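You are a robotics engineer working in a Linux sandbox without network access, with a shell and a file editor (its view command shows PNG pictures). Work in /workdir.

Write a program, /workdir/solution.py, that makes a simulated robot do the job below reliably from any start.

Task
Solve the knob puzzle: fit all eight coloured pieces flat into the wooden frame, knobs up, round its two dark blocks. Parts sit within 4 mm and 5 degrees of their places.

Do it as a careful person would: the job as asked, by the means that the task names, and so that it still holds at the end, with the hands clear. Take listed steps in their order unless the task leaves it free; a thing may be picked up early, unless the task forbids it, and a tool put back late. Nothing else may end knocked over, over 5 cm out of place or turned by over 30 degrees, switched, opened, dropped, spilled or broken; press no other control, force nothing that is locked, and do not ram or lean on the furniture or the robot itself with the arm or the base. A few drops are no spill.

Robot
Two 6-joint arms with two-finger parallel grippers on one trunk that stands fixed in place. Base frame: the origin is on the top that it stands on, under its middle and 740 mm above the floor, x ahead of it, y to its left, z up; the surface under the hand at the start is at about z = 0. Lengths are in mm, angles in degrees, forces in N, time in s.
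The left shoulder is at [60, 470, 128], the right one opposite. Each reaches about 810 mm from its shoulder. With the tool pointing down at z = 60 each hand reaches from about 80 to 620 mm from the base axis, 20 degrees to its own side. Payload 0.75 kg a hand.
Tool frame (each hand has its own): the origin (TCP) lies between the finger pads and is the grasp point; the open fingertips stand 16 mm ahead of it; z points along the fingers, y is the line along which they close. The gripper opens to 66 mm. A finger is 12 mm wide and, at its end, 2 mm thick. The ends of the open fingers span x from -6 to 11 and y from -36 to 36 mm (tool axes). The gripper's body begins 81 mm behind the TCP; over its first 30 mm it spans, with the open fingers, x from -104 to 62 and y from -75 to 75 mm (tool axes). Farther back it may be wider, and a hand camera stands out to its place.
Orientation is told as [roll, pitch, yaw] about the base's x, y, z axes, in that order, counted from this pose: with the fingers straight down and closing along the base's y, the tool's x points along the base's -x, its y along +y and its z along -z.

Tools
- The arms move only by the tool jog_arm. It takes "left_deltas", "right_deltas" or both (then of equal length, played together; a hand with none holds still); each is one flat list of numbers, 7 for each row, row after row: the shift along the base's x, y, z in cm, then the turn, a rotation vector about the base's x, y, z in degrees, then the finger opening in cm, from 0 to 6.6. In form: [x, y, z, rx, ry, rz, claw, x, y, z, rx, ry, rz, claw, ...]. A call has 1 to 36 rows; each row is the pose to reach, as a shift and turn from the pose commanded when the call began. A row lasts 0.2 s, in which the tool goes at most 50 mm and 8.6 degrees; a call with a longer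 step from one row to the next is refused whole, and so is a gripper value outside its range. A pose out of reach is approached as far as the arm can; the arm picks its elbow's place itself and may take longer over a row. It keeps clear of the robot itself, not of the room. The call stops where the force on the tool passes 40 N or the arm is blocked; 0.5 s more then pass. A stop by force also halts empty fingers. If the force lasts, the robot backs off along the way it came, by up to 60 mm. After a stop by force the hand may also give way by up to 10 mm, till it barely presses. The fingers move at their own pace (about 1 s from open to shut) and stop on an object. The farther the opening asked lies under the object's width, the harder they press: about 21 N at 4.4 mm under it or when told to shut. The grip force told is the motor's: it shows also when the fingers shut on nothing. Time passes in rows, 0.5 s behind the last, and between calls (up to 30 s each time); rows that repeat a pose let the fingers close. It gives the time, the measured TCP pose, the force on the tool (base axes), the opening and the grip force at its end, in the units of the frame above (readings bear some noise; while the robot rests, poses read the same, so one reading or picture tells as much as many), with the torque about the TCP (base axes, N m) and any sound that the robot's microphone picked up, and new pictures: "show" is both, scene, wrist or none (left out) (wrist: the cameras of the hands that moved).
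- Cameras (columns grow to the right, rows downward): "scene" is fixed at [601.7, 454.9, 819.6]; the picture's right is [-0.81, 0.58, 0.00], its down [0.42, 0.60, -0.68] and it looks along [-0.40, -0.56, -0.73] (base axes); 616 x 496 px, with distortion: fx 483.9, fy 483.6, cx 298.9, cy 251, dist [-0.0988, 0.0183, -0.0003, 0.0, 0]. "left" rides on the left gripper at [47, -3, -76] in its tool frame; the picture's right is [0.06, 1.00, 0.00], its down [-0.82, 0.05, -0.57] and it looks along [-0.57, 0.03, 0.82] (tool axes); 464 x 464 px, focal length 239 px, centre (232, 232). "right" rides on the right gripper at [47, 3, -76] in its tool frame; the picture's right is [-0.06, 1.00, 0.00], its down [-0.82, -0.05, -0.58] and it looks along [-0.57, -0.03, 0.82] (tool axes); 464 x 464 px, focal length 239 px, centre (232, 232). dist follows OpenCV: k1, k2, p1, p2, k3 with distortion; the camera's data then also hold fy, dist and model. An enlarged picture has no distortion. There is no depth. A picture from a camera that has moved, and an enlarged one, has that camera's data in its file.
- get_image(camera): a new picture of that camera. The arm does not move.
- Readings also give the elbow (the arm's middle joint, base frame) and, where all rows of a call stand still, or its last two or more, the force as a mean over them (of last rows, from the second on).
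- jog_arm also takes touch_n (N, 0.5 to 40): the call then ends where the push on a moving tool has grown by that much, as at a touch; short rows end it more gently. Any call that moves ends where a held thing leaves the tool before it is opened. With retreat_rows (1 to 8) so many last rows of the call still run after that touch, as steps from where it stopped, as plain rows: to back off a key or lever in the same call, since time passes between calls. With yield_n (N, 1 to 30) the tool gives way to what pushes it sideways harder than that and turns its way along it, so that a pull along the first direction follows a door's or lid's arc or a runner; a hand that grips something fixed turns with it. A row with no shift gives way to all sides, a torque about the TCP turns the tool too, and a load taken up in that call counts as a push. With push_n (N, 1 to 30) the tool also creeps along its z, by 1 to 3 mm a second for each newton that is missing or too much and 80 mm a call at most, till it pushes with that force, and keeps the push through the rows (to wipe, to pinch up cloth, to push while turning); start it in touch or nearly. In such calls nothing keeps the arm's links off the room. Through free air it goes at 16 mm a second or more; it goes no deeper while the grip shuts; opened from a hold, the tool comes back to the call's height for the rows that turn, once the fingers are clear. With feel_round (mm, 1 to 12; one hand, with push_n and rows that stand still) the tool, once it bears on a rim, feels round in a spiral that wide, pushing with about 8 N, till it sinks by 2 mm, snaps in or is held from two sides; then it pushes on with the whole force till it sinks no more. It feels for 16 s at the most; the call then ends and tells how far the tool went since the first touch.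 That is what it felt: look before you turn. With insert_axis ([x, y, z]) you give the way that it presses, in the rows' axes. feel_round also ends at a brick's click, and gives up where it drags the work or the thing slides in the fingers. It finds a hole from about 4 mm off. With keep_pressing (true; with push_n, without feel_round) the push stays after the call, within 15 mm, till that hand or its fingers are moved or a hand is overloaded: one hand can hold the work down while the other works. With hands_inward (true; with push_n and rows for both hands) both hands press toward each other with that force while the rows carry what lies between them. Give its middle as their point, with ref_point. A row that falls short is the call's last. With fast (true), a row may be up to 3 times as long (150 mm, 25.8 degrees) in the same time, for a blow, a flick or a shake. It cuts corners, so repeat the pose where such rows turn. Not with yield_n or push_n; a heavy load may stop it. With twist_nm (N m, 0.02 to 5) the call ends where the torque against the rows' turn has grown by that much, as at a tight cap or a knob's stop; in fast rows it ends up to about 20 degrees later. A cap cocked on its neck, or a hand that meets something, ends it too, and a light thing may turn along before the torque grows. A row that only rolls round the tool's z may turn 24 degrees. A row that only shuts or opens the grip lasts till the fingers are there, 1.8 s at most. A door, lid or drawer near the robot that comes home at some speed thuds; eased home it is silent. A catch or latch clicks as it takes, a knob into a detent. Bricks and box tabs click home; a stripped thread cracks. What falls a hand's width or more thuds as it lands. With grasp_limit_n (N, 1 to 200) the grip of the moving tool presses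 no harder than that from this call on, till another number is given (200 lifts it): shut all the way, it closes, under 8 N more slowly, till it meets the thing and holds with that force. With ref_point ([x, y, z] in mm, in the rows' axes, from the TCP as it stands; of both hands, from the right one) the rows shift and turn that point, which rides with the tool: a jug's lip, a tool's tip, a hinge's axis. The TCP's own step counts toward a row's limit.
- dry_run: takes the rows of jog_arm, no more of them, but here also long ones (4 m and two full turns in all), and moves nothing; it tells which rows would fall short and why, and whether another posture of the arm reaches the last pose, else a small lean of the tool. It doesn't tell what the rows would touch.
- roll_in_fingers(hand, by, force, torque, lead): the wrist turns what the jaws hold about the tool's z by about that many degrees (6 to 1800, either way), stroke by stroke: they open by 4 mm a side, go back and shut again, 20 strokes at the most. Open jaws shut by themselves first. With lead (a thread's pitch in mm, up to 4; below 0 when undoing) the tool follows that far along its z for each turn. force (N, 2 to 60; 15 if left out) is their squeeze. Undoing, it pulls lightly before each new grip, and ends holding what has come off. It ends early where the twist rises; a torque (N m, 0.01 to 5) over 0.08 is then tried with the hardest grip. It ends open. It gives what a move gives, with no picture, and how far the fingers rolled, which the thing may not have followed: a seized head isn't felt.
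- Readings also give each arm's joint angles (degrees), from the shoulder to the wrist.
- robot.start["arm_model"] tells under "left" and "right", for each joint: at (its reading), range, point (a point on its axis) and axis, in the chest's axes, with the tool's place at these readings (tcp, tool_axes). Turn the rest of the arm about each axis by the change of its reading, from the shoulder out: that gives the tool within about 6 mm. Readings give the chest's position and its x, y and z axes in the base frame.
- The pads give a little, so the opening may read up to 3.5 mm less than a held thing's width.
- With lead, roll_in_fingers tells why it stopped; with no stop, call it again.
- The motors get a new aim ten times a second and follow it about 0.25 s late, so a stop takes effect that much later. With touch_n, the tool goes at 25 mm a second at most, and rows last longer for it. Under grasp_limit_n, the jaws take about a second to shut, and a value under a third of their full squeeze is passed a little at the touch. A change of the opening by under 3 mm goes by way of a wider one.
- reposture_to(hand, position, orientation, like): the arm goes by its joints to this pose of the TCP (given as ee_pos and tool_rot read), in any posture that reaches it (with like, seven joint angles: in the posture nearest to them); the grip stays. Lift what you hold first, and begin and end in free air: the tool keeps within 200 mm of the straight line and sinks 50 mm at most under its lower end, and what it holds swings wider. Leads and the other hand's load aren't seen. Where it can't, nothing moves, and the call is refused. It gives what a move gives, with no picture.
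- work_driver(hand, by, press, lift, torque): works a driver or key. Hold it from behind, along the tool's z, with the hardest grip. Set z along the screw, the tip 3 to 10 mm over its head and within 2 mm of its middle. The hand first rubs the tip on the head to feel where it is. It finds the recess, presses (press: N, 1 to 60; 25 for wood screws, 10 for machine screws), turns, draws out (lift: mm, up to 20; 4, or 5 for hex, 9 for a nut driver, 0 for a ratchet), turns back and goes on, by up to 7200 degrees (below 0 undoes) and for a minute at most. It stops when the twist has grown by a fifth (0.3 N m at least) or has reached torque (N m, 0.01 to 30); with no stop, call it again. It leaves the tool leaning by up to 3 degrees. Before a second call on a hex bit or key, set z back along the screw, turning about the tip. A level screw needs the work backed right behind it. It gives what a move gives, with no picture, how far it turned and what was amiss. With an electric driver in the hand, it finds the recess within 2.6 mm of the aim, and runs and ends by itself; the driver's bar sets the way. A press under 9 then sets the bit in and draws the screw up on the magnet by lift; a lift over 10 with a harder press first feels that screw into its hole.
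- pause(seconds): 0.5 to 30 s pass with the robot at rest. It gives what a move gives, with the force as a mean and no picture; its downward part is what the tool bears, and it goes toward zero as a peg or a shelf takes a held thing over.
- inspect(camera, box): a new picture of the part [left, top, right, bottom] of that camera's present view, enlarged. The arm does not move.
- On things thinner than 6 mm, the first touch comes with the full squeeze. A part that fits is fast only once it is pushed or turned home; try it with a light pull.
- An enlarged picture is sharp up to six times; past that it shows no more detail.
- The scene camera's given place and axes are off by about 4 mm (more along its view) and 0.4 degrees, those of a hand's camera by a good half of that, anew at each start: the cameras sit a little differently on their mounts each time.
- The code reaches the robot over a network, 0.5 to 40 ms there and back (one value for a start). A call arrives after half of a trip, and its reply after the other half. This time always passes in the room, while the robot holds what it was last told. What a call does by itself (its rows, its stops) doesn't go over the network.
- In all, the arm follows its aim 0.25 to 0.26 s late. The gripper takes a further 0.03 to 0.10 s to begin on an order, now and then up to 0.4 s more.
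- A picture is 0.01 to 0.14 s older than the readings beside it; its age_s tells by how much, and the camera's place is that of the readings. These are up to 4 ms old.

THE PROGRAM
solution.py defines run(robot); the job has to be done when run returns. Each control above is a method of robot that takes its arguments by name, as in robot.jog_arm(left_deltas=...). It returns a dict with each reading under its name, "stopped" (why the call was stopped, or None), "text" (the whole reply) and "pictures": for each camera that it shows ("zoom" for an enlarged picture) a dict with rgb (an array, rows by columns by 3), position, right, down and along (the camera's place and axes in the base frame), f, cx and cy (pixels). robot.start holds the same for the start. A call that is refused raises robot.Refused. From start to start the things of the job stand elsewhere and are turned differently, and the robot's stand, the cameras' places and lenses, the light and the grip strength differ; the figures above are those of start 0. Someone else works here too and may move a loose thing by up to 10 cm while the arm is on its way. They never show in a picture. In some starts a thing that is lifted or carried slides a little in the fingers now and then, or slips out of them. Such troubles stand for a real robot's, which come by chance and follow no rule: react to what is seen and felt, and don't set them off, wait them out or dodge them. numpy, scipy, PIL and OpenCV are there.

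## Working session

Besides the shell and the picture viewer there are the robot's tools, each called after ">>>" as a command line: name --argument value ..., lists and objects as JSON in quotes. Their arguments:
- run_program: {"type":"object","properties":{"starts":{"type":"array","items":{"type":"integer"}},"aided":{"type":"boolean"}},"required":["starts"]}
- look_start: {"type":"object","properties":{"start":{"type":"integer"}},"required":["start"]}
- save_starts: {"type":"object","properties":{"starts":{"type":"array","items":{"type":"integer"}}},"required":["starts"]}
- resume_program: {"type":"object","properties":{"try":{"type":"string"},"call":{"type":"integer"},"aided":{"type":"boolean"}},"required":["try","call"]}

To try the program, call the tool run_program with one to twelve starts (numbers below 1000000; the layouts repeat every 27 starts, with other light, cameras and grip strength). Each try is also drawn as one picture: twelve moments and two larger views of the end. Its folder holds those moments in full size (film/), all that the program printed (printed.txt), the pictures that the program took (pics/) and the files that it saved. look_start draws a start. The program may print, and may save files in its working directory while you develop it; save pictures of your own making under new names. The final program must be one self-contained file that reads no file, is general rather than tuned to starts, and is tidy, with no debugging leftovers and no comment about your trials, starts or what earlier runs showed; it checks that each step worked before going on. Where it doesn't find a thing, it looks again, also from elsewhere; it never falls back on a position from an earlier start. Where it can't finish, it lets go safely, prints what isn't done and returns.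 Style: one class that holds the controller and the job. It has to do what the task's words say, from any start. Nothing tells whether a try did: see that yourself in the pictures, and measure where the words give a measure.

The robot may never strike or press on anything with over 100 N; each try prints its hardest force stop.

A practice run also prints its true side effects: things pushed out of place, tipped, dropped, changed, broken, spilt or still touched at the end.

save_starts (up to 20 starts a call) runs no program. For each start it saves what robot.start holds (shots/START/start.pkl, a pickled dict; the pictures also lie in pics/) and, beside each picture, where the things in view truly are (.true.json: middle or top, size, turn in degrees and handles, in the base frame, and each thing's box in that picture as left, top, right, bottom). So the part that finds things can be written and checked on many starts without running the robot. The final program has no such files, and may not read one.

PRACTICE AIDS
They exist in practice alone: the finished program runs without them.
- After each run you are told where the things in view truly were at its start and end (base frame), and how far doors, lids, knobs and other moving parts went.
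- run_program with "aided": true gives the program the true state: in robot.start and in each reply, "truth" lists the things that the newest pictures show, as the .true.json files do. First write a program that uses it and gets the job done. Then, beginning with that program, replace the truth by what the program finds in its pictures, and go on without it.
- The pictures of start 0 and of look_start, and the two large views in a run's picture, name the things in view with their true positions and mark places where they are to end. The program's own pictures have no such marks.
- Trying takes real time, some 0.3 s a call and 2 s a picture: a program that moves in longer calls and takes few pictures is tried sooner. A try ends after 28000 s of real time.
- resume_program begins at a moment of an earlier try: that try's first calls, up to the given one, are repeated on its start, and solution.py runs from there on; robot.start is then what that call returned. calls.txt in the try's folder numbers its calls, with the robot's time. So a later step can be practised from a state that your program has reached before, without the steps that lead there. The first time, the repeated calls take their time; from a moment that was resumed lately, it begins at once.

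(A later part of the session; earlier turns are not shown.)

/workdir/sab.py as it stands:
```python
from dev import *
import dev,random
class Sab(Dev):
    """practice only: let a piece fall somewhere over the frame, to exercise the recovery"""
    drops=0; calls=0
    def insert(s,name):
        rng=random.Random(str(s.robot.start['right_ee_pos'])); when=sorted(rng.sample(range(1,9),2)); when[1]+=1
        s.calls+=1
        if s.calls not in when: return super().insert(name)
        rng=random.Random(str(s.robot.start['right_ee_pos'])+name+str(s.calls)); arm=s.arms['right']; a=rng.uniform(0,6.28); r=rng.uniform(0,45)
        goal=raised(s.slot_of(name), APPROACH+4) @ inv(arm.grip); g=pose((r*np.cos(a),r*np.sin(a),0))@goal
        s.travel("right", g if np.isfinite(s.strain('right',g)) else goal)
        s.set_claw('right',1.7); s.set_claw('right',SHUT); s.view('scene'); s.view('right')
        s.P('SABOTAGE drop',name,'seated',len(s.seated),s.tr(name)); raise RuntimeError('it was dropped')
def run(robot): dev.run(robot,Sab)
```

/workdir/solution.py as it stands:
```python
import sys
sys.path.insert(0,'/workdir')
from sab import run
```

```bash
cd /workdir; cp main.py v5.py; grep -l Traceback runs/032_*/*.txt; grep -h -E "TOPPLE|FALLEN|SABOT" runs/032_start229/dev.txt | cut -c1-220 | head -30; cat dev.py; cat rep.sh; cat stub_dev.py; ls runs/032_start229 | head
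```

```text
 182 SABOTAGE drop blue seated 2 TRUE[ 396.5 -286.5  -87. ] z10 t10
 210   FALLEN audit blue [398.6 -287.5 17.9 y-87.1 t13.5] TRUE[ 396.5 -286.5  -87. ] z10 t10
 220   FALLEN examine blue [397.8 -286.9 20.4 y-87.4 t11.4] TRUE[ 396.5 -286.5  -87. ] z10 t10
 366 SABOTAGE drop purple seated 4 TRUE[ 362.5 -239.5   87. ] z-3 t127
 393   FALLEN audit purple [376.9 -252.0 34.2 y-123.8 t124.1] TRUE[ 362.5 -239.5   87. ] z-3 t127
 403   FALLEN examine purple [375.8 -251.8 35.0 y-125.0 t122.0] TRUE[ 362.5 -239.5   87. ] z-3 t127
 403 TOPPLE purple [375.8 -251.8 35.0 y-125.0 t122.0]
 426   FALLEN audit purple [376.8 -251.6 33.8 y-125.2 t123.9] TRUE[ 362.5 -239.5   87. ] z-3 t127
 436   FALLEN examine purple [375.5 -251.5 35.0 y-122.2 t121.7] TRUE[ 362.5 -239.5   87. ] z-3 t127
 436 TOPPLE purple [375.5 -251.5 35.0 y-122.2 t121.7]
 459   FALLEN audit purple [376.5 -251.8 34.5 y-127.8 t122.8] TRUE[ 362.5 -239.5   87. ] z-3 t127
 469   FALLEN examine purple [375.3 -251.9 36.4 y-128.4 t122.3] TRUE[ 362.5 -239.5   87. ] z-3 t127
 469 TOPPLE purple [375.3 -251.9 36.4 y-128.4 t122.3]
 492   FALLEN audit purple [376.8 -251.4 33.9 y-125.1 t122.7] TRUE[ 362.5 -239.5   87. ] z-3 t127
 502   FALLEN examine purple [375.7 -251.7 35.9 y-128.5 t122.2] TRUE[ 362.5 -239.5   87. ] z-3 t127
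 502 TOPPLE purple [375.7 -251.7 35.9 y-128.5 t122.2]
 525   FALLEN audit purple [376.2 -251.8 34.7 y-130.0 t123.2] TRUE[ 362.5 -239.5   87. ] z-3 t127
 535   FALLEN examine purple [375.5 -251.3 35.2 y-125.0 t122.2] TRUE[ 362.5 -239.5   87. ] z-3 t127
 535 TOPPLE purple [375.5 -251.3 35.2 y-125.0 t122.2]
 558   FALLEN audit purple [376.6 -251.5 33.4 y-123.6 t124.0] TRUE[ 362.5 -239.5   87. ] z-3 t127
 568   FALLEN examine purple [375.8 -251.4 34.0 y-123.6 t122.2] TRUE[ 362.5 -239.5   87. ] z-3 t127
 568 TOPPLE purple [375.8 -251.4 34.0 y-123.6 t122.2]
 591   FALLEN audit purple [376.5 -251.3 32.8 y-126.1 t124.4] TRUE[ 362.5 -239.5   87. ] z-3 t127
 601   FALLEN examine purple [375.7 -251.4 35.1 y-124.2 t122.0] TRUE[ 362.5 -239.5   87. ] z-3 t127
 601 TOPPLE purple [375.7 -251.4 35.1 y-124.2 t122.0]
 624   FALLEN audit purple [376.7 -251.7 33.3 y-123.6 t122.5] TRUE[ 362.5 -239.5   87. ] z-3 t127
 706   FALLEN audit purple [380.4 -248.3 34.8 y-131.8 t124.0] TRUE[ 367.3 -236.3   86. ] z-3 t129
 716   FALLEN examine purple [379.2 -248.5 36.4 y-128.8 t121.9] TRUE[ 367.3 -236.3   86. ] z-3 t129
 716 TOPPLE purple [379.2 -248.5 36.4 y-128.8 t121.9]
 739   FALLEN audit purple [380.7 -248.7 33.9 y-126.2 t124.2] TRUE[ 367.3 -236.3   86. ] z-3 t129
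import pickle,traceback,copy,os,sys,time
import main
from main import *
from vis import knob_of
np.set_printoptions(suppress=True,linewidth=200,precision=1)
def short(T): return f'[{T[0,3]:.1f} {T[1,3]:.1f} {T[2,3]:.1f} y{yaw_of(T):.1f} t{tilt_of(T):.1f}]'
def fs(f): return f'{short(f.place)} sh{f.share:.2f} n{f.count} sc{f.score:.0f}' if f else 'None'
class Spy:
    def __init__(s,r): s.r=r; s.start=r.start; s.n=0; s.truth={}; s.t=0; s.note(r.start); s.last=None
    def note(s,x):
        for t in x.get('truth',[]) or []:
            if 'puzzle' in t['name']: s.truth[t['name'].split()[0].replace('wooden','frame')]=dict(t,n=s.n)
        s.t=x.get('t',s.t)
    def __getattr__(s,k):
        f=getattr(s.r,k)
        if not callable(f) or isinstance(f,type): return f
        def g(**kw):
            x=f(**kw); s.n+=1; s.note(x)
            if k=='jog_arm':
                s.last=x
                extra=[l for l in x['text'].split('\n') if l and not l.startswith(('t:','left_','right_','chest','truth')) and 'joints allow' not in l]
                if extra: OUT(f'{s.n:4d} SAYS',' | '.join(extra)[:250])
            if k=='dry_run' and 'fall short' in x['text']: OUT(f'   dry: {x["text"][:200]}')
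            return x
        return g
LOG=open('dev.txt','w')
def OUT(*a): print(*a,file=LOG,flush=True)
main.print=lambda t: None if t.startswith('Looking') else print(t)
class Dev(KnobPuzzle):
    keep=[]; trail=[]
    def P(s,*a): OUT(f'{s.robot.n:4d}',*a)
    def tr(s,name):
        t=s.robot.truth.get(name)
        return f"TRUE{np.array(knob_of(t))} z{t['foot_top_z'][0]:.0f} t{t['tilt']}"+('' if t['n']>=s.robot.n-1 else ' old') if t else ''
    def as_view(s,camera,picture):
        v=super().as_view(camera,picture); v.rgb=picture['rgb']; v.n=s.robot.n; return v
    def fit(s,views,name,guess,doubt,others=None,*a,**k):
        f=super().fit(views,name,guess,doubt,others,*a,**k); view=views[-1]
        fr=sys._getframe(1); caller=fr.f_code.co_name
        if caller=='refit': caller=fr.f_back.f_back.f_code.co_name
        s.trail.append(f)
        if caller in('sight','frame_view'): s.P('    fit',caller,fs(f),np.round(f.doubt[:3],2).tolist())
        vs=[{**{a:b for a,b in v.__dict__.items() if a!='image'},'arm':copy.copy(v.arm)} for v in views]
        s.keep.append(dict(view=vs[-1],views=vs,name=name,guess=guess,doubt=doubt,others=others,fit=f,caller=caller,tb=s.table_colours[view.camera],seated=dict(s.seated),truth=s.robot.truth.get(name),frame=s.places.get('frame')))
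        return f
    def refit(s,view,name,*a,**k):
        f=super().refit(view,name,*a,**k); c=sys._getframe(1).f_code.co_name; n,fr=s.trail[-2:]
        if c in('pick','check_grip'): s.P('   ',c,name,fs(f),'FREE' if f is fr else 'near',f'{fr.score/(n.score+1e-9):.2f} t{tilt_of(fr.place):.1f}',s.tr(name))
        return f
    def seat_of(s,view,name):
        r=super().seat_of(view,name); fl,fr=s.trail[-2:]; S=inv(s.places['frame']@s.models[name].slot)
        s.P('    seat' if r is not None else '    UNSEATED',name,fs(SimpleNamespace(**{**fl.__dict__,'place':S@fl.place})),f'aside{s.out_of_slot(name,fl.place)[0]:.1f} free',short(S@fr.place),f'up{s.out_of_slot(name,fr.place)[1]:.1f} {fr.score/(fl.score+1e-9):.2f}',s.tr(name)); return r
    def sight(s,name,*a,**k):
        r=super().sight(name,*a,**k); d=inv(r)@s.held_at('right')
        if sys._getframe(1).f_locals.get('_') is not None: s.P('  SIGHT',short(d),'aside %.1f up %.1f'%s.out_of_slot(name,s.held_at('right')),s.tr(name))
        return r
    def locate(s,view,name,*a,**k):
        f=super().locate(view,name,*a,**k); s.P('  locate',view.camera,name,fs(f),s.tr(name)); return f
    def locate_fallen(s,views,name,around):
        r=super().locate_fallen(views,name,around); s.P('  FALLEN',sys._getframe(1).f_code.co_name,name,short(r) if r is not None else None,s.tr(name)); return r
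    def topple(s,name):
        s.P('TOPPLE',name,short(s.places[name])); super().topple(name); s.P('  toppled',s.tr(name))
    def plan_grasp(s,name,*a,**k):
        t=time.process_time(); p=super().plan_grasp(name,*a,**k); s.P('PLAN',name,p.hand,p.yaw,f'lean {turn_of(pose(turn=(0,0,-p.yaw))@p.grasp@TOOL_DOWN)[1]:.0f}',p.direct,f'{p.cost:.1f} cpu{time.process_time()-t:.0f}'); return p
    def free_spot(s,hand):
        t=time.process_time(); p=super().free_spot(hand); s.P('SPOT',short(p),f'cpu{time.process_time()-t:.0f}'); return p
    def overview(s,*a,**k):
        super().overview(*a,**k); ar=s.arms['right']; s.P('OVERVIEW',short(s.places['frame']),ar.lean,round(ar.spin,1),ar.mount[:3,3],{a:int(b) for a,b in s.walls.items()},'seated',len(s.seated),'bias',np.round(ar.bias,2).tolist(),'drag',ar.drag)
    def settle(s,hand,goal,point,tol):
        n=s.robot.n; super().settle(hand,goal,point,tol)
        if tol<.9 or s.robot.n-n>4: s.P('    settle',tol,s.robot.n-n,s.error(hand,goal,point))
    def lower(s,hand,place,*a):
        s.lowering=place; s.steps=[]
        try: super().lower(hand,place,*a)
        finally: s.lowering=None
        s.P('  LOWER',s.arms[hand].held,*s.steps)
    def trim(s,hand,goal,*a,**k):
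        super().trim(hand,goal,*a,**k)
        if getattr(s,'lowering',None) is not None:
            d=inv(s.lowering)@s.tool(hand)@s.arms[hand].grip; s.steps.append(f"({d[0,3]:.1f} {d[1,3]:.1f} {d[2,3]:.1f} F{s.robot.last[hand+'_ft_force'][2]:.0f})")
    def advance(s):
        try: return super().advance()
        except Exception as e: s.P('TROUBLE',repr(e)); isinstance(e,RuntimeError) or OUT(traceback.format_exc()); raise
    def recover(s):
        try: return super().recover()
        except Exception as e: s.P('TROUBLE in recover',repr(e)); isinstance(e,RuntimeError) or OUT(traceback.format_exc()); raise
def run(robot,cls=Dev):
    k=cls(Spy(robot))
    try: k.solve()
    except Exception: OUT(traceback.format_exc()); print(traceback.format_exc()[-400:])
    print('seated',len(k.seated),'calls',k.robot.n)
    if os.path.exists('/workdir/KEEP'): pickle.dump(k.keep,open('fits.pkl','wb'))
# usage: sh rep.sh 024
for d in runs/$1_start*; do echo "== $d $(tail -1 $d/printed.txt)"; grep "TROUBLE\|UNSEATED\|SAYS\|Traceback" $d/dev.txt | grep -v "stops so far\|sh0.00 n0" | cut -c1-190 | head -${2:-12}; echo "   dry fails $(grep -c 'dry:' $d/dev.txt), lowers $(grep -c LOWER $d/dev.txt), spots $(grep -c SPOT $d/dev.txt)"; done
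import sys
sys.path.insert(0,'/workdir')
from dev import run
calls.txt
dev.txt
film
film.png
fits.pkl
pics
printed.txt
solution.py
```

```bash
cd /workdir; cp stub_dev.py solution.py; df -h /workdir | tail -1; du -sh runs
```

```text
/dev/vda        252G   11G   71G  13% /
9.0G	runs
```

>>> run_program --starts '[241,242,243,244,245,246,247,248,249,250,251,252]' --aided true

```text
start 241: the program ran to its end; ended at 764 s after 572 calls; force stops 0; side effects: none; picture: runs/033_start241/film.png
truly, at the start (base frame, mm): wooden puzzle frame middle [407.0, -165.0, 9.0], turned 161.0 degrees; red puzzle piece middle [479.0, 157.0, 16.0], turned -77.0 degrees; blue puzzle piece middle [456.0, -467.0, 16.0], turned -179.0 degrees; yellow puzzle piece middle [235.0, -84.0, 16.0], turned 63.0 degrees; green puzzle piece middle [156.0, 80.0, 16.0], turned 13.0 degrees; orange puzzle piece middle [342.0, -389.0, 16.0], turned 10.0 degrees; pink puzzle piece middle [220.0, -213.0, 16.0], turned -32.0 degrees; purple puzzle piece middle [239.0, -391.0, 16.0], turned 109.0 degrees; white puzzle piece middle [336.0, 80.0, 16.0], turned 36.0 degrees; brown capacitor middle [361.0, 211.0, 29.0], turned -90.0 degrees; green terminal block middle [413.0, 213.0, 20.0], turned -90.0 degrees; yellow fuse middle [361.0, 247.0, 19.0], turned -90.0 degrees; pink parts holder middle [385.0, 255.0, 8.0], turned -90.0 degrees; green terminal block middle [413.0, 255.0, 20.0], turned -90.0 degrees; blue fuse middle [361.0, 275.0, 19.0], turned -90.0 degrees; red fuse middle [361.0, 303.0, 19.0], turned -90.0 degrees
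truly, at the end (base frame, mm): wooden puzzle frame middle [407.0, -164.0, 9.0], turned 161.0 degrees; red puzzle piece middle [383.0, -113.0, 26.0], turned 161.0 degrees; blue puzzle piece middle [391.0, -180.0, 26.0], turned 161.0 degrees; yellow puzzle piece middle [351.0, -176.0, 26.0], turned 161.0 degrees; green puzzle piece middle [449.0, -136.0, 26.0], turned 161.0 degrees; orange puzzle piece middle [416.0, -199.0, 26.0], turned 161.0 degrees; pink puzzle piece middle [373.0, -142.0, 26.0], turned 161.0 degrees; purple puzzle piece middle [448.0, -200.0, 26.0], turned 161.0 degrees; white puzzle piece middle [429.0, -162.0, 26.0], turned 162.0 degrees; red fuse middle [361.0, 303.0, 19.0], turned -90.0 degrees; blue fuse middle [361.0, 275.0, 19.0], turned -90.0 degrees; yellow fuse middle [361.0, 247.0, 19.0], turned -90.0 degrees; green terminal block middle [413.0, 297.0, 20.0], turned -90.0 degrees; brown capacitor middle [361.0, 211.0, 29.0], turned -90.0 degrees; pink parts holder middle [385.0, 255.0, 8.0], turned -90.0 degrees; green terminal block middle [413.0, 255.0, 20.0], turned -90.0 degrees
All eight pieces are seated.
seated 8 calls 572

start 242: the program ran to its end; ended at 790 s after 587 calls; force stops 0; side effects: none; picture: runs/033_start242/film.png
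truly, at the start (base frame, mm): wooden puzzle frame middle [219.0, -261.0, 9.0], turned -23.0 degrees; red puzzle piece middle [311.0, -17.0, 16.0], turned -23.0 degrees; blue puzzle piece middle [264.0, -435.0, 16.0], turned -115.0 degrees; yellow puzzle piece middle [497.0, -307.0, 16.0], turned 31.0 degrees; green puzzle piece middle [361.0, 77.0, 16.0], turned -56.0 degrees; orange puzzle piece middle [511.0, -452.0, 16.0], turned -180.0 degrees; pink puzzle piece middle [409.0, -183.0, 16.0], turned -44.0 degrees; purple puzzle piece middle [376.0, -509.0, 16.0], turned -177.0 degrees; white puzzle piece middle [522.0, -65.0, 16.0], turned -26.0 degrees; control board leaflet middle [614.0, 490.0, 133.0], turned -90.0 degrees; red fuse middle [361.0, 303.0, 19.0], turned -90.0 degrees; green terminal block middle [413.0, 297.0, 20.0], turned -90.0 degrees; purple stepper driver middle [415.0, 649.0, 12.0], turned -180.0 degrees; blue fuse middle [361.0, 275.0, 19.0], turned -90.0 degrees; green terminal block middle [413.0, 255.0, 20.0], turned -90.0 degrees; black relay middle [335.0, 680.0, 18.0], turned -96.0 degrees
truly, at the end (base frame, mm): wooden puzzle frame middle [219.0, -261.0, 9.0], turned -23.0 degrees; red puzzle piece middle [240.0, -314.0, 26.0], turned -23.0 degrees; blue puzzle piece middle [237.0, -246.0, 26.0], turned -24.0 degrees; yellow puzzle piece middle [277.0, -253.0, 26.0], turned -23.0 degrees; green puzzle piece middle [176.0, -285.0, 26.0], turned -22.0 degrees; orange puzzle piece middle [213.0, -225.0, 26.0], turned -24.0 degrees; pink puzzle piece middle [252.0, -287.0, 26.0], turned -23.0 degrees; purple puzzle piece middle [181.0, -222.0, 26.0], turned -23.0 degrees; white puzzle piece middle [197.0, -261.0, 26.0],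 turned -23.0 degrees; red fuse middle [361.0, 303.0, 19.0], turned -90.0 degrees; blue fuse middle [361.0, 275.0, 19.0], turned -90.0 degrees; yellow fuse middle [361.0, 247.0, 19.0], turned -90.0 degrees; green terminal block middle [413.0, 297.0, 20.0], turned -90.0 degrees; brown capacitor middle [361.0, 211.0, 29.0], turned -90.0 degrees; pink parts holder middle [385.0, 255.0, 8.0], turned -90.0 degrees; green terminal block middle [413.0, 255.0, 20.0], turned -90.0 degrees
All eight pieces are seated.
seated 8 calls 587

start 243: the program ran to its end; ended at 796 s after 587 calls; force stops 0; side effects: none; picture: runs/033_start243/film.png
truly, at the start (base frame, mm): wooden puzzle frame middle [273.0, -183.0, 9.0], turned 104.0 degrees; red puzzle piece middle [471.0, 20.0, 16.0], turned -92.0 degrees; blue puzzle piece middle [494.0, -423.0, 16.0], turned -67.0 degrees; yellow puzzle piece middle [368.0, -401.0, 16.0], turned -13.0 degrees; green puzzle piece middle [232.0, 118.0, 16.0], turned -21.0 degrees; orange puzzle piece middle [106.0, -352.0, 16.0], turned 16.0 degrees; pink puzzle piece middle [556.0, -98.0, 16.0], turned 57.0 degrees; purple puzzle piece middle [530.0, -284.0, 16.0], turned 131.0 degrees; white puzzle piece middle [248.0, -2.0, 16.0], turned 16.0 degrees; brown capacitor middle [361.0, 211.0, 29.0], turned -90.0 degrees; green terminal block middle [413.0, 213.0, 20.0], turned -90.0 degrees; yellow fuse middle [361.0, 247.0, 19.0], turned -90.0 degrees; green terminal block middle [413.0, 255.0, 20.0], turned -90.0 degrees; pink parts holder middle [385.0, 255.0, 8.0], turned -90.0 degrees; blue fuse middle [361.0, 275.0, 19.0], turned -90.0 degrees; red fuse middle [361.0, 303.0, 19.0], turned -90.0 degrees
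truly, at the end (base frame, mm): wooden puzzle frame middle [273.0, -183.0, 9.0], turned 104.0 degrees; red puzzle piece middle [303.0, -134.0, 26.0], turned 104.0 degrees; blue puzzle piece middle [251.0, -177.0, 26.0], turned 103.0 degrees; yellow puzzle piece middle [233.0, -141.0, 26.0], turned 104.0 degrees; green puzzle piece middle [320.0, -201.0, 26.0], turned 104.0 degrees; orange puzzle piece middle [249.0, -208.0, 26.0], turned 103.0 degrees; pink puzzle piece middle [274.0, -141.0, 26.0], turned 104.0 degrees; purple puzzle piece middle [266.0, -236.0, 26.0], turned 103.0 degrees; white puzzle piece middle [288.0, -200.0, 26.0], turned 104.0 degrees; red fuse middle [361.0, 303.0, 19.0], turned -90.0 degrees; blue fuse middle [361.0, 275.0, 19.0], turned -90.0 degrees; yellow fuse middle [361.0, 247.0, 19.0], turned -90.0 degrees; green terminal block middle [413.0, 297.0, 20.0], turned -90.0 degrees; brown capacitor middle [361.0, 211.0, 29.0], turned -90.0 degrees; pink parts holder middle [385.0, 255.0, 8.0], turned -90.0 degrees; green terminal block middle [413.0, 255.0, 20.0], turned -90.0 degrees
All eight pieces are seated.
seated 8 calls 587

start 244: the program ran to its end; ended at 723 s after 542 calls; force stops 0; side effects: none; picture: runs/033_start244/film.png
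truly, at the start (base frame, mm): wooden puzzle frame middle [191.0, -211.0, 9.0], turned 90.0 degrees; red puzzle piece middle [475.0, -17.0, 16.0], turned 68.0 degrees; blue puzzle piece middle [421.0, -450.0, 16.0], turned 63.0 degrees; yellow puzzle piece middle [516.0, -262.0, 16.0], turned -87.0 degrees; green puzzle piece middle [403.0, -113.0, 16.0], turned 1.0 degrees; orange puzzle piece middle [339.0, -243.0, 16.0], turned 158.0 degrees; pink puzzle piece middle [546.0, -138.0, 16.0], turned 108.0 degrees; purple puzzle piece middle [242.0, -506.0, 16.0], turned -26.0 degrees; white puzzle piece middle [251.0, 107.0, 16.0], turned -164.0 degrees; control board leaflet middle [614.0, 490.0, 133.0], turned -90.0 degrees; red fuse middle [361.0, 303.0, 19.0], turned -90.0 degrees; green terminal block middle [413.0, 297.0, 20.0], turned -90.0 degrees; purple stepper driver middle [415.0, 649.0, 12.0], turned -180.0 degrees; blue fuse middle [361.0, 275.0, 19.0], turned -90.0 degrees; black relay middle [335.0, 680.0, 18.0], turned -96.0 degrees; green terminal block middle [413.0, 255.0, 20.0], turned -90.0 degrees
truly, at the end (base frame, mm): wooden puzzle frame middle [191.0, -210.0, 9.0], turned 90.0 degrees; red puzzle piece middle [232.0, -170.0, 26.0], turned 89.0 degrees; blue puzzle piece middle [171.0, -199.0, 26.0], turned 89.0 degrees; yellow puzzle piece middle [161.0, -159.0, 26.0], turned 90.0 degrees; green puzzle piece middle [231.0, -241.0, 26.0], turned 90.0 degrees; orange puzzle piece middle [161.0, -229.0, 26.0], turned 90.0 degrees; pink puzzle piece middle [202.0, -170.0, 26.0], turned 88.0 degrees; purple puzzle piece middle [171.0, -259.0, 26.0], turned 89.0 degrees; white puzzle piece middle [202.0, -229.0, 26.0], turned 89.0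 degrees; red fuse middle [361.0, 303.0, 19.0], turned -90.0 degrees; blue fuse middle [361.0, 275.0, 19.0], turned -90.0 degrees; yellow fuse middle [361.0, 247.0, 19.0], turned -90.0 degrees; green terminal block middle [413.0, 297.0, 20.0], turned -90.0 degrees; brown capacitor middle [361.0, 211.0, 29.0], turned -90.0 degrees; pink parts holder middle [385.0, 255.0, 8.0], turned -90.0 degrees; green terminal block middle [413.0, 255.0, 20.0], turned -90.0 degrees
All eight pieces are seated.
seated 8 calls 542

start 245: the program ran to its end; ended at 682 s after 542 calls; force stops 0; side effects: none; picture: runs/033_start245/film.png
truly, at the start (base frame, mm): wooden puzzle frame middle [345.0, -352.0, 9.0], turned 102.0 degrees; red puzzle piece middle [192.0, -328.0, 16.0], turned 140.0 degrees; blue puzzle piece middle [493.0, -186.0, 16.0], turned -24.0 degrees; yellow puzzle piece middle [585.0, -407.0, 16.0], turned -108.0 degrees; green puzzle piece middle [143.0, 0.0, 16.0], turned 67.0 degrees; orange puzzle piece middle [413.0, -84.0, 16.0], turned 119.0 degrees; pink puzzle piece middle [244.0, -184.0, 16.0], turned -12.0 degrees; purple puzzle piece middle [183.0, -581.0, 16.0], turned -65.0 degrees; white puzzle piece middle [290.0, -11.0, 16.0], turned -117.0 degrees; purple stepper driver middle [415.0, 549.0, 12.0], turned -180.0 degrees; black relay middle [335.0, 580.0, 18.0], turned -96.0 degrees; purple stepper driver middle [415.0, 607.0, 12.0], turned 95.0 degrees; control board leaflet middle [614.0, 390.0, 133.0], turned -90.0 degrees; black relay middle [335.0, 655.0, 18.0], turned 2.0 degrees; purple stepper driver middle [415.0, 665.0, 12.0], turned -86.0 degrees; red fuse middle [361.0, 203.0, 19.0], turned -90.0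 degrees
truly, at the end (base frame, mm): wooden puzzle frame middle [346.0, -352.0, 9.0], turned 102.0 degrees; red puzzle piece middle [377.0, -304.0, 26.0], turned 102.0 degrees; blue puzzle piece middle [324.0, -346.0, 26.0], turned 102.0 degrees; yellow puzzle piece middle [307.0, -309.0, 26.0], turned 102.0 degrees; green puzzle piece middle [391.0, -373.0, 26.0], turned 102.0 degrees; orange puzzle piece middle [320.0, -377.0, 26.0], turned 102.0 degrees; pink puzzle piece middle [348.0, -310.0, 26.0], turned 102.0 degrees; purple puzzle piece middle [336.0, -404.0, 26.0], turned 102.0 degrees; white puzzle piece middle [360.0, -369.0, 26.0], turned 102.0 degrees; red fuse middle [361.0, 203.0, 19.0], turned -90.0 degrees; black relay middle [335.0, 580.0, 18.0], turned -96.0 degrees; blue fuse middle [361.0, 175.0, 19.0], turned -90.0 degrees; green terminal block middle [413.0, 197.0, 20.0], turned -90.0 degrees; purple stepper driver middle [415.0, 549.0, 12.0], turned -180.0 degrees; yellow fuse middle [361.0, 147.0, 19.0], turned -90.0 degrees; pink parts holder middle [385.0, 155.0, 8.0], turned -90.0 degrees
All eight pieces are seated.
seated 8 calls 542

start 246: the program ran to its end; ended at 822 s after 581 calls; force stops 0; side effects: none; picture: runs/033_start246/film.png
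truly, at the start (base frame, mm): wooden puzzle frame middle [365.0, -190.0, 9.0], turned -90.0 degrees; red puzzle piece middle [409.0, 98.0, 16.0], turned 55.0 degrees; blue puzzle piece middle [507.0, -351.0, 16.0], turned 158.0 degrees; yellow puzzle piece middle [369.0, -355.0, 16.0], turned 42.0 degrees; green puzzle piece middle [412.0, -22.0, 16.0], turned -178.0 degrees; orange puzzle piece middle [270.0, -359.0, 16.0], turned -165.0 degrees; pink puzzle piece middle [557.0, -161.0, 16.0], turned 19.0 degrees; purple puzzle piece middle [243.0, -506.0, 16.0], turned -61.0 degrees; white puzzle piece middle [265.0, 79.0, 16.0], turned 123.0 degrees; brown capacitor middle [361.0, 211.0, 29.0], turned -90.0 degrees; green terminal block middle [413.0, 213.0, 20.0], turned -90.0 degrees; yellow fuse middle [361.0, 247.0, 19.0], turned -90.0 degrees; green terminal block middle [413.0, 255.0, 20.0], turned -90.0 degrees; pink parts holder middle [385.0, 255.0, 8.0], turned -90.0 degrees; blue fuse middle [361.0, 275.0, 19.0], turned -90.0 degrees; red fuse middle [361.0, 303.0, 19.0], turned -90.0 degrees
truly, at the end (base frame, mm): wooden puzzle frame middle [366.0, -190.0, 9.0], turned -90.0 degrees; red puzzle piece middle [327.0, -230.0, 26.0], turned -90.0 degrees; blue puzzle piece middle [386.0, -200.0, 26.0], turned -89.0 degrees; yellow puzzle piece middle [397.0, -239.0, 26.0], turned -90.0 degrees; green puzzle piece middle [326.0, -160.0, 26.0], turned -89.0 degrees; orange puzzle piece middle [396.0, -170.0, 26.0], turned -89.0 degrees; pink puzzle piece middle [357.0, -229.0, 26.0], turned -90.0 degrees; purple puzzle piece middle [386.0, -139.0, 26.0], turned -90.0 degrees; white puzzle piece middle [356.0, -170.0, 26.0], turned -90.0 degrees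; red fuse middle [361.0, 303.0, 19.0], turned -90.0 degrees; blue fuse middle [361.0, 275.0, 19.0], turned -90.0 degrees; yellow fuse middle [361.0, 247.0, 19.0], turned -90.0 degrees; green terminal block middle [413.0, 297.0, 20.0], turned -90.0 degrees; brown capacitor middle [361.0, 211.0, 29.0], turned -90.0 degrees; pink parts holder middle [385.0, 255.0, 8.0], turned -90.0 degrees; green terminal block middle [413.0, 255.0, 20.0], turned -90.0 degrees
All eight pieces are seated.
seated 8 calls 581

start 247: the program ran to its end; ended at 1017 s after 752 calls; force stops 0; side effects: none; picture: runs/033_start247/film.png
truly, at the start (base frame, mm): wooden puzzle frame middle [325.0, -179.0, 9.0], turned 92.0 degrees; red puzzle piece middle [350.0, 118.0, 16.0], turned 84.0 degrees; blue puzzle piece middle [386.0, -350.0, 16.0], turned 176.0 degrees; yellow puzzle piece middle [325.0, -25.0, 16.0], turned -55.0 degrees; green puzzle piece middle [184.0, -276.0, 16.0], turned 65.0 degrees; orange puzzle piece middle [515.0, -293.0, 16.0], turned 161.0 degrees; pink puzzle piece middle [505.0, -81.0, 16.0], turned -30.0 degrees; purple puzzle piece middle [318.0, -380.0, 16.0], turned -173.0 degrees; white puzzle piece middle [111.0, 41.0, 16.0], turned 138.0 degrees; brown capacitor middle [361.0, 211.0, 29.0], turned -90.0 degrees; green terminal block middle [413.0, 213.0, 20.0], turned -90.0 degrees; yellow fuse middle [361.0, 247.0, 19.0], turned -90.0 degrees; pink parts holder middle [385.0, 255.0, 8.0], turned -90.0 degrees; blue fuse middle [361.0, 275.0, 19.0], turned -90.0 degrees
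truly, at the end (base frame, mm): wooden puzzle frame middle [325.0, -179.0, 9.0], turned 92.0 degrees; red puzzle piece middle [363.0, -137.0, 26.0], turned 92.0 degrees; blue puzzle piece middle [304.0, -170.0, 26.0], turned 93.0 degrees; yellow puzzle piece middle [293.0, -130.0, 26.0], turned 92.0 degrees; green puzzle piece middle [367.0, -207.0, 26.0], turned 92.0 degrees; orange puzzle piece middle [296.0, -200.0, 26.0], turned 93.0 degrees; pink puzzle piece middle [334.0, -138.0, 26.0], turned 92.0 degrees; purple puzzle piece middle [306.0, -231.0, 26.0], turned 92.0 degrees; white puzzle piece middle [336.0, -197.0, 26.0], turned 92.0 degrees; blue fuse middle [361.0, 275.0, 19.0], turned -90.0 degrees; yellow fuse middle [361.0, 247.0, 19.0], turned -90.0 degrees; brown capacitor middle [361.0, 211.0, 29.0], turned -90.0 degrees; pink parts holder middle [385.0, 255.0, 8.0], turned -90.0 degrees; green terminal block middle [413.0, 213.0, 20.0], turned -90.0 degrees; control board leaflet middle [614.0, 490.0, 133.0], turned -90.0 degrees
All eight pieces are seated.
seated 8 calls 752

start 248: the program ran to its end; ended at 712 s after 532 calls; force stops 0; side effects: none; picture: runs/033_start248/film.png
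truly, at the start (base frame, mm): wooden puzzle frame middle [292.0, -188.0, 9.0], turned 5.0 degrees; red puzzle piece middle [390.0, 23.0, 16.0], turned -15.0 degrees; blue puzzle piece middle [485.0, -346.0, 16.0], turned -6.0 degrees; yellow puzzle piece middle [424.0, -454.0, 16.0], turned -152.0 degrees; green puzzle piece middle [223.0, 147.0, 16.0], turned 135.0 degrees; orange puzzle piece middle [131.0, -330.0, 16.0], turned 1.0 degrees; pink puzzle piece middle [506.0, -43.0, 16.0], turned -177.0 degrees; purple puzzle piece middle [241.0, -360.0, 16.0], turned -97.0 degrees; white puzzle piece middle [197.0, 32.0, 16.0], turned 99.0 degrees; brown capacitor middle [311.0, 211.0, 29.0], turned -90.0 degrees; green terminal block middle [363.0, 213.0, 20.0], turned -90.0 degrees; yellow fuse middle [311.0, 247.0, 19.0], turned -90.0 degrees; green terminal block middle [363.0, 255.0, 20.0], turned -90.0 degrees; pink parts holder middle [335.0, 255.0, 8.0], turned -90.0 degrees; blue fuse middle [311.0, 275.0, 19.0], turned -90.0 degrees; green terminal block middle [363.0, 297.0, 20.0], turned -90.0 degrees
truly, at the end (base frame, mm): wooden puzzle frame middle [293.0, -187.0, 9.0], turned 5.0 degrees; red puzzle piece middle [337.0, -224.0, 26.0], turned 6.0 degrees; blue puzzle piece middle [301.0, -166.0, 26.0], turned 5.0 degrees; yellow puzzle piece middle [340.0, -152.0, 26.0], turned 5.0 degrees; green puzzle piece middle [267.0, -229.0, 26.0], turned 7.0 degrees; orange puzzle piece middle [271.0, -159.0, 26.0], turned 5.0 degrees; pink puzzle piece middle [334.0, -193.0, 26.0], turned 6.0 degrees; purple puzzle piece middle [241.0, -172.0, 26.0], turned 5.0 degrees; white puzzle piece middle [273.0, -199.0, 26.0], turned 6.0 degrees; green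 terminal block middle [363.0, 297.0, 20.0], turned -90.0 degrees; yellow fuse middle [311.0, 247.0, 19.0], turned -90.0 degrees; brown capacitor middle [311.0, 211.0, 29.0], turned -90.0 degrees; green terminal block middle [363.0, 255.0, 20.0], turned -90.0 degrees; pink parts holder middle [335.0, 255.0, 8.0], turned -90.0 degrees; green terminal block middle [363.0, 213.0, 20.0], turned -90.0 degrees; control board leaflet middle [564.0, 490.0, 133.0], turned -90.0 degrees
All eight pieces are seated.
seated 8 calls 532

start 249: the program ran to its end; ended at 783 s after 610 calls; force stops 0; side effects: none; picture: runs/033_start249/film.png
truly, at the start (base frame, mm): wooden puzzle frame middle [365.0, -190.0, 9.0], turned -90.0 degrees; red puzzle piece middle [584.0, 56.0, 16.0], turned -84.0 degrees; blue puzzle piece middle [431.0, -508.0, 16.0], turned -157.0 degrees; yellow puzzle piece middle [267.0, -514.0, 16.0], turned 8.0 degrees; green puzzle piece middle [350.0, 7.0, 16.0], turned 25.0 degrees; orange puzzle piece middle [551.0, -190.0, 16.0], turned -77.0 degrees; pink puzzle piece middle [153.0, 76.0, 16.0], turned -118.0 degrees; purple puzzle piece middle [382.0, -371.0, 16.0], turned -73.0 degrees; white puzzle piece middle [578.0, -95.0, 16.0], turned 99.0 degrees; control board leaflet middle [614.0, 490.0, 133.0], turned -90.0 degrees; red fuse middle [361.0, 303.0, 19.0], turned -90.0 degrees; green terminal block middle [413.0, 297.0, 20.0], turned -90.0 degrees; purple stepper driver middle [415.0, 649.0, 12.0], turned -180.0 degrees; blue fuse middle [361.0, 275.0, 19.0], turned -90.0 degrees; green terminal block middle [413.0, 255.0, 20.0], turned -90.0 degrees; black relay middle [335.0, 680.0, 18.0], turned -96.0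 degrees
truly, at the end (base frame, mm): wooden puzzle frame middle [365.0, -190.0, 9.0], turned -90.0 degrees; red puzzle piece middle [324.0, -230.0, 26.0], turned -90.0 degrees; blue puzzle piece middle [385.0, -200.0, 26.0], turned -90.0 degrees; yellow puzzle piece middle [396.0, -239.0, 26.0], turned -90.0 degrees; green puzzle piece middle [326.0, -159.0, 26.0], turned -90.0 degrees; orange puzzle piece middle [395.0, -169.0, 26.0], turned -90.0 degrees; pink puzzle piece middle [354.0, -230.0, 26.0], turned -90.0 degrees; purple puzzle piece middle [385.0, -139.0, 26.0], turned -90.0 degrees; white puzzle piece middle [356.0, -169.0, 26.0], turned -90.0 degrees; red fuse middle [361.0, 303.0, 19.0], turned -90.0 degrees; blue fuse middle [361.0, 275.0, 19.0], turned -90.0 degrees; green terminal block middle [413.0, 297.0, 20.0], turned -90.0 degrees; pink parts holder middle [385.0, 255.0, 8.0], turned -90.0 degrees; green terminal block middle [413.0, 255.0, 20.0], turned -90.0 degrees; green terminal block middle [413.0, 213.0, 20.0], turned -90.0 degrees; control board leaflet middle [614.0, 490.0, 133.0], turned -90.0 degrees
All eight pieces are seated.
seated 8 calls 610

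start 250: the program ran to its end; ended at 784 s after 565 calls; force stops 0; side effects: none; picture: runs/033_start250/film.png
truly, at the start (base frame, mm): wooden puzzle frame middle [387.0, -153.0, 9.0], turned 11.0 degrees; red puzzle piece middle [165.0, -44.0, 16.0], turned 63.0 degrees; blue puzzle piece middle [277.0, -343.0, 16.0], turned 140.0 degrees; yellow puzzle piece middle [543.0, -299.0, 16.0], turned 153.0 degrees; green puzzle piece middle [300.0, 5.0, 16.0], turned -87.0 degrees; orange puzzle piece middle [211.0, -179.0, 16.0], turned 150.0 degrees; pink puzzle piece middle [389.0, 62.0, 16.0], turned 79.0 degrees; purple puzzle piece middle [112.0, -311.0, 16.0], turned 49.0 degrees; white puzzle piece middle [535.0, 46.0, 16.0], turned -161.0 degrees; brown capacitor middle [361.0, 211.0, 29.0], turned -90.0 degrees; green terminal block middle [413.0, 213.0, 20.0], turned -90.0 degrees; yellow fuse middle [361.0, 247.0, 19.0], turned -90.0 degrees; green terminal block middle [413.0, 255.0, 20.0], turned -90.0 degrees; pink parts holder middle [385.0, 255.0, 8.0], turned -90.0 degrees; blue fuse middle [361.0, 275.0, 19.0], turned -90.0 degrees; red fuse middle [361.0, 303.0, 19.0], turned -90.0 degrees
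truly, at the end (base frame, mm): wooden puzzle frame middle [387.0, -153.0, 9.0], turned 11.0 degrees; red puzzle piece middle [435.0, -185.0, 26.0], turned 11.0 degrees; blue puzzle piece middle [394.0, -131.0, 26.0], turned 11.0 degrees; yellow puzzle piece middle [431.0, -114.0, 26.0], turned 11.0 degrees; green puzzle piece middle [366.0, -198.0, 26.0], turned 11.0 degrees; orange puzzle piece middle [363.0, -127.0, 26.0], turned 11.0 degrees; pink puzzle piece middle [429.0, -154.0, 26.0], turned 11.0 degrees; purple puzzle piece middle [335.0, -143.0, 26.0], turned 11.0 degrees; white puzzle piece middle [371.0, -166.0, 26.0], turned 11.0 degrees; red fuse middle [361.0, 303.0, 19.0], turned -90.0 degrees; blue fuse middle [361.0, 275.0, 19.0], turned -90.0 degrees; yellow fuse middle [361.0, 247.0, 19.0], turned -90.0 degrees; green terminal block middle [413.0, 297.0, 20.0], turned -90.0 degrees; brown capacitor middle [361.0, 211.0, 29.0], turned -90.0 degrees; pink parts holder middle [385.0, 255.0, 8.0], turned -90.0 degrees; green terminal block middle [413.0, 255.0, 20.0], turned -90.0 degrees
All eight pieces are seated.
seated 8 calls 565

start 251: the program ran to its end; ended at 786 s after 582 calls; force stops 0; side effects: none; picture: runs/033_start251/film.png
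truly, at the start (base frame, mm): wooden puzzle frame middle [353.0, -144.0, 9.0], turned -100.0 degrees; red puzzle piece middle [159.0, -192.0, 16.0], turned -115.0 degrees; blue puzzle piece middle [268.0, -484.0, 16.0], turned 14.0 degrees; yellow puzzle piece middle [509.0, -478.0, 16.0], turned -165.0 degrees; green puzzle piece middle [145.0, 80.0, 16.0], turned 125.0 degrees; orange puzzle piece middle [186.0, -278.0, 16.0], turned 14.0 degrees; pink puzzle piece middle [547.0, 35.0, 16.0], turned 5.0 degrees; purple puzzle piece middle [392.0, -324.0, 16.0], turned 48.0 degrees; white puzzle piece middle [494.0, -172.0, 16.0], turned -78.0 degrees; brown capacitor middle [361.0, 211.0, 29.0], turned -90.0 degrees; green terminal block middle [413.0, 213.0, 20.0], turned -90.0 degrees; yellow fuse middle [361.0, 247.0, 19.0], turned -90.0 degrees; pink parts holder middle [385.0, 255.0, 8.0], turned -90.0 degrees; green terminal block middle [413.0, 255.0, 20.0], turned -90.0 degrees; blue fuse middle [361.0, 275.0, 19.0], turned -90.0 degrees; red fuse middle [361.0, 303.0, 19.0], turned -90.0 degrees
truly, at the end (base frame, mm): wooden puzzle frame middle [353.0, -144.0, 9.0], turned -100.0 degrees; red puzzle piece middle [306.0, -176.0, 26.0], turned -100.0 degrees; blue puzzle piece middle [372.0, -157.0, 26.0], turned -100.0 degrees; yellow puzzle piece middle [375.0, -199.0, 26.0], turned -100.0 degrees; green puzzle piece middle [319.0, -108.0, 26.0], turned -100.0 degrees; orange puzzle piece middle [386.0, -130.0, 26.0], turned -100.0 degrees; pink puzzle piece middle [337.0, -181.0, 26.0], turned -100.0 degrees; purple puzzle piece middle [381.0, -98.0, 26.0], turned -100.0 degrees; white puzzle piece middle [347.0, -122.0, 26.0], turned -100.0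 degrees; red fuse middle [361.0, 303.0, 19.0], turned -90.0 degrees; blue fuse middle [361.0, 275.0, 19.0], turned -90.0 degrees; yellow fuse middle [361.0, 247.0, 19.0], turned -90.0 degrees; green terminal block middle [413.0, 297.0, 20.0], turned -90.0 degrees; brown capacitor middle [361.0, 211.0, 29.0], turned -90.0 degrees; pink parts holder middle [385.0, 255.0, 8.0], turned -90.0 degrees; green terminal block middle [413.0, 255.0, 20.0], turned -90.0 degrees
All eight pieces are seated.
seated 8 calls 582

start 252: the program ran to its end; ended at 761 s after 572 calls; force stops 0; side effects: none; picture: runs/033_start252/film.png
truly, at the start (base frame, mm): wooden puzzle frame middle [391.0, -332.0, 9.0], turned -91.0 degrees; red puzzle piece middle [374.0, -83.0, 16.0], turned -14.0 degrees; blue puzzle piece middle [44.0, -253.0, 16.0], turned -42.0 degrees; yellow puzzle piece middle [274.0, -79.0, 16.0], turned 162.0 degrees; green puzzle piece middle [188.0, 86.0, 16.0], turned -23.0 degrees; orange puzzle piece middle [214.0, -175.0, 16.0], turned -119.0 degrees; pink puzzle piece middle [307.0, 125.0, 16.0], turned -142.0 degrees; purple puzzle piece middle [434.0, -532.0, 16.0], turned 127.0 degrees; white puzzle piece middle [453.0, 12.0, 16.0], turned 135.0 degrees; brown capacitor middle [311.0, 211.0, 29.0], turned -90.0 degrees; green terminal block middle [363.0, 213.0, 20.0], turned -90.0 degrees; yellow fuse middle [311.0, 247.0, 19.0], turned -90.0 degrees; green terminal block middle [363.0, 255.0, 20.0], turned -90.0 degrees; pink parts holder middle [335.0, 255.0, 8.0], turned -90.0 degrees; blue fuse middle [311.0, 275.0, 19.0], turned -90.0 degrees; green terminal block middle [363.0, 297.0, 20.0], turned -90.0 degrees
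truly, at the end (base frame, mm): wooden puzzle frame middle [392.0, -332.0, 9.0], turned -91.0 degrees; red puzzle piece middle [350.0, -371.0, 26.0], turned -92.0 degrees; blue puzzle piece middle [412.0, -343.0, 26.0], turned -91.0 degrees; yellow puzzle piece middle [421.0, -383.0, 26.0], turned -91.0 degrees; green puzzle piece middle [352.0, -301.0, 26.0], turned -91.0 degrees; orange puzzle piece middle [423.0, -314.0, 26.0], turned -91.0 degrees; pink puzzle piece middle [381.0, -372.0, 26.0], turned -92.0 degrees; purple puzzle piece middle [413.0, -283.0, 26.0], turned -91.0 degrees; white puzzle piece middle [382.0, -313.0, 26.0], turned -91.0 degrees; yellow fuse middle [311.0, 247.0, 19.0], turned -90.0 degrees; brown capacitor middle [311.0, 211.0, 29.0], turned -90.0 degrees; green terminal block middle [363.0, 255.0, 20.0], turned -90.0 degrees; pink parts holder middle [335.0, 255.0, 8.0], turned -90.0 degrees; green terminal block middle [363.0, 213.0, 20.0], turned -90.0 degrees; control board leaflet middle [564.0, 490.0, 133.0], turned -90.0 degrees
All eight pieces are seated.
seated 8 calls 572
```

```bash
cd /workdir; cp main.py solution.py; sh rep.sh 033
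```

```text
== runs/033_start241 seated 8 calls 572
   dry fails 0, lowers 11, spots 1
== runs/033_start242 seated 8 calls 587
 564 TROUBLE RuntimeError('the frame is not where it was')
   dry fails 0, lowers 10, spots 2
== runs/033_start243 seated 8 calls 587
   dry fails 0, lowers 10, spots 1
== runs/033_start244 seated 8 calls 542
   dry fails 0, lowers 9, spots 0
== runs/033_start245 seated 8 calls 542
   dry fails 0, lowers 8, spots 0
== runs/033_start246 seated 8 calls 581
   dry fails 0, lowers 9, spots 1
== runs/033_start247 seated 8 calls 752
 312 TROUBLE RuntimeError('the white piece is not seen upright in the fingers')
 353     UNSEATED yellow [1.2 -1.0 0.0 y0.0 t0.0] sh0.09 n14 sc1 aside1.6 free [3.4 0.8 1.2 y0.5 t1.6] up1.2 1.70 TRUE[ 303.3 -140.3   68. ] z8 t12
 353     UNSEATED blue [-2.7 -3.2 -0.0 y-4.1 t0.0] sh1.00 n180 sc164 aside5.2 free [-3.1 -3.2 0.3 y-4.4 t2.6] up0.5 1.02 TRUE[ 318.6 -182.3   88. ] z10 t0
 422     UNSEATED blue [-2.5 -3.5 0.0 y-3.4 t0.0] sh1.00 n173 sc164 aside5.0 free [-2.5 -3.5 0.0 y-3.6 t0.3] up0.2 1.00 TRUE[ 317.8 -182.2   89. ] z10 t0
   dry fails 0, lowers 12, spots 1
== runs/033_start248 seated 8 calls 532
   dry fails 0, lowers 9, spots 0
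== runs/033_start249 seated 8 calls 610
 102 TROUBLE RuntimeError('the yellow piece was lost from sight')
   dry fails 0, lowers 9, spots 1
== runs/033_start250 seated 8 calls 565
   dry fails 0, lowers 10, spots 1
== runs/033_start251 seated 8 calls 582
   dry fails 0, lowers 10, spots 1
== runs/033_start252 seated 8 calls 572
 283 TROUBLE RuntimeError('the purple piece was lost from sight')
   dry fails 0, lowers 8, spots 0
```

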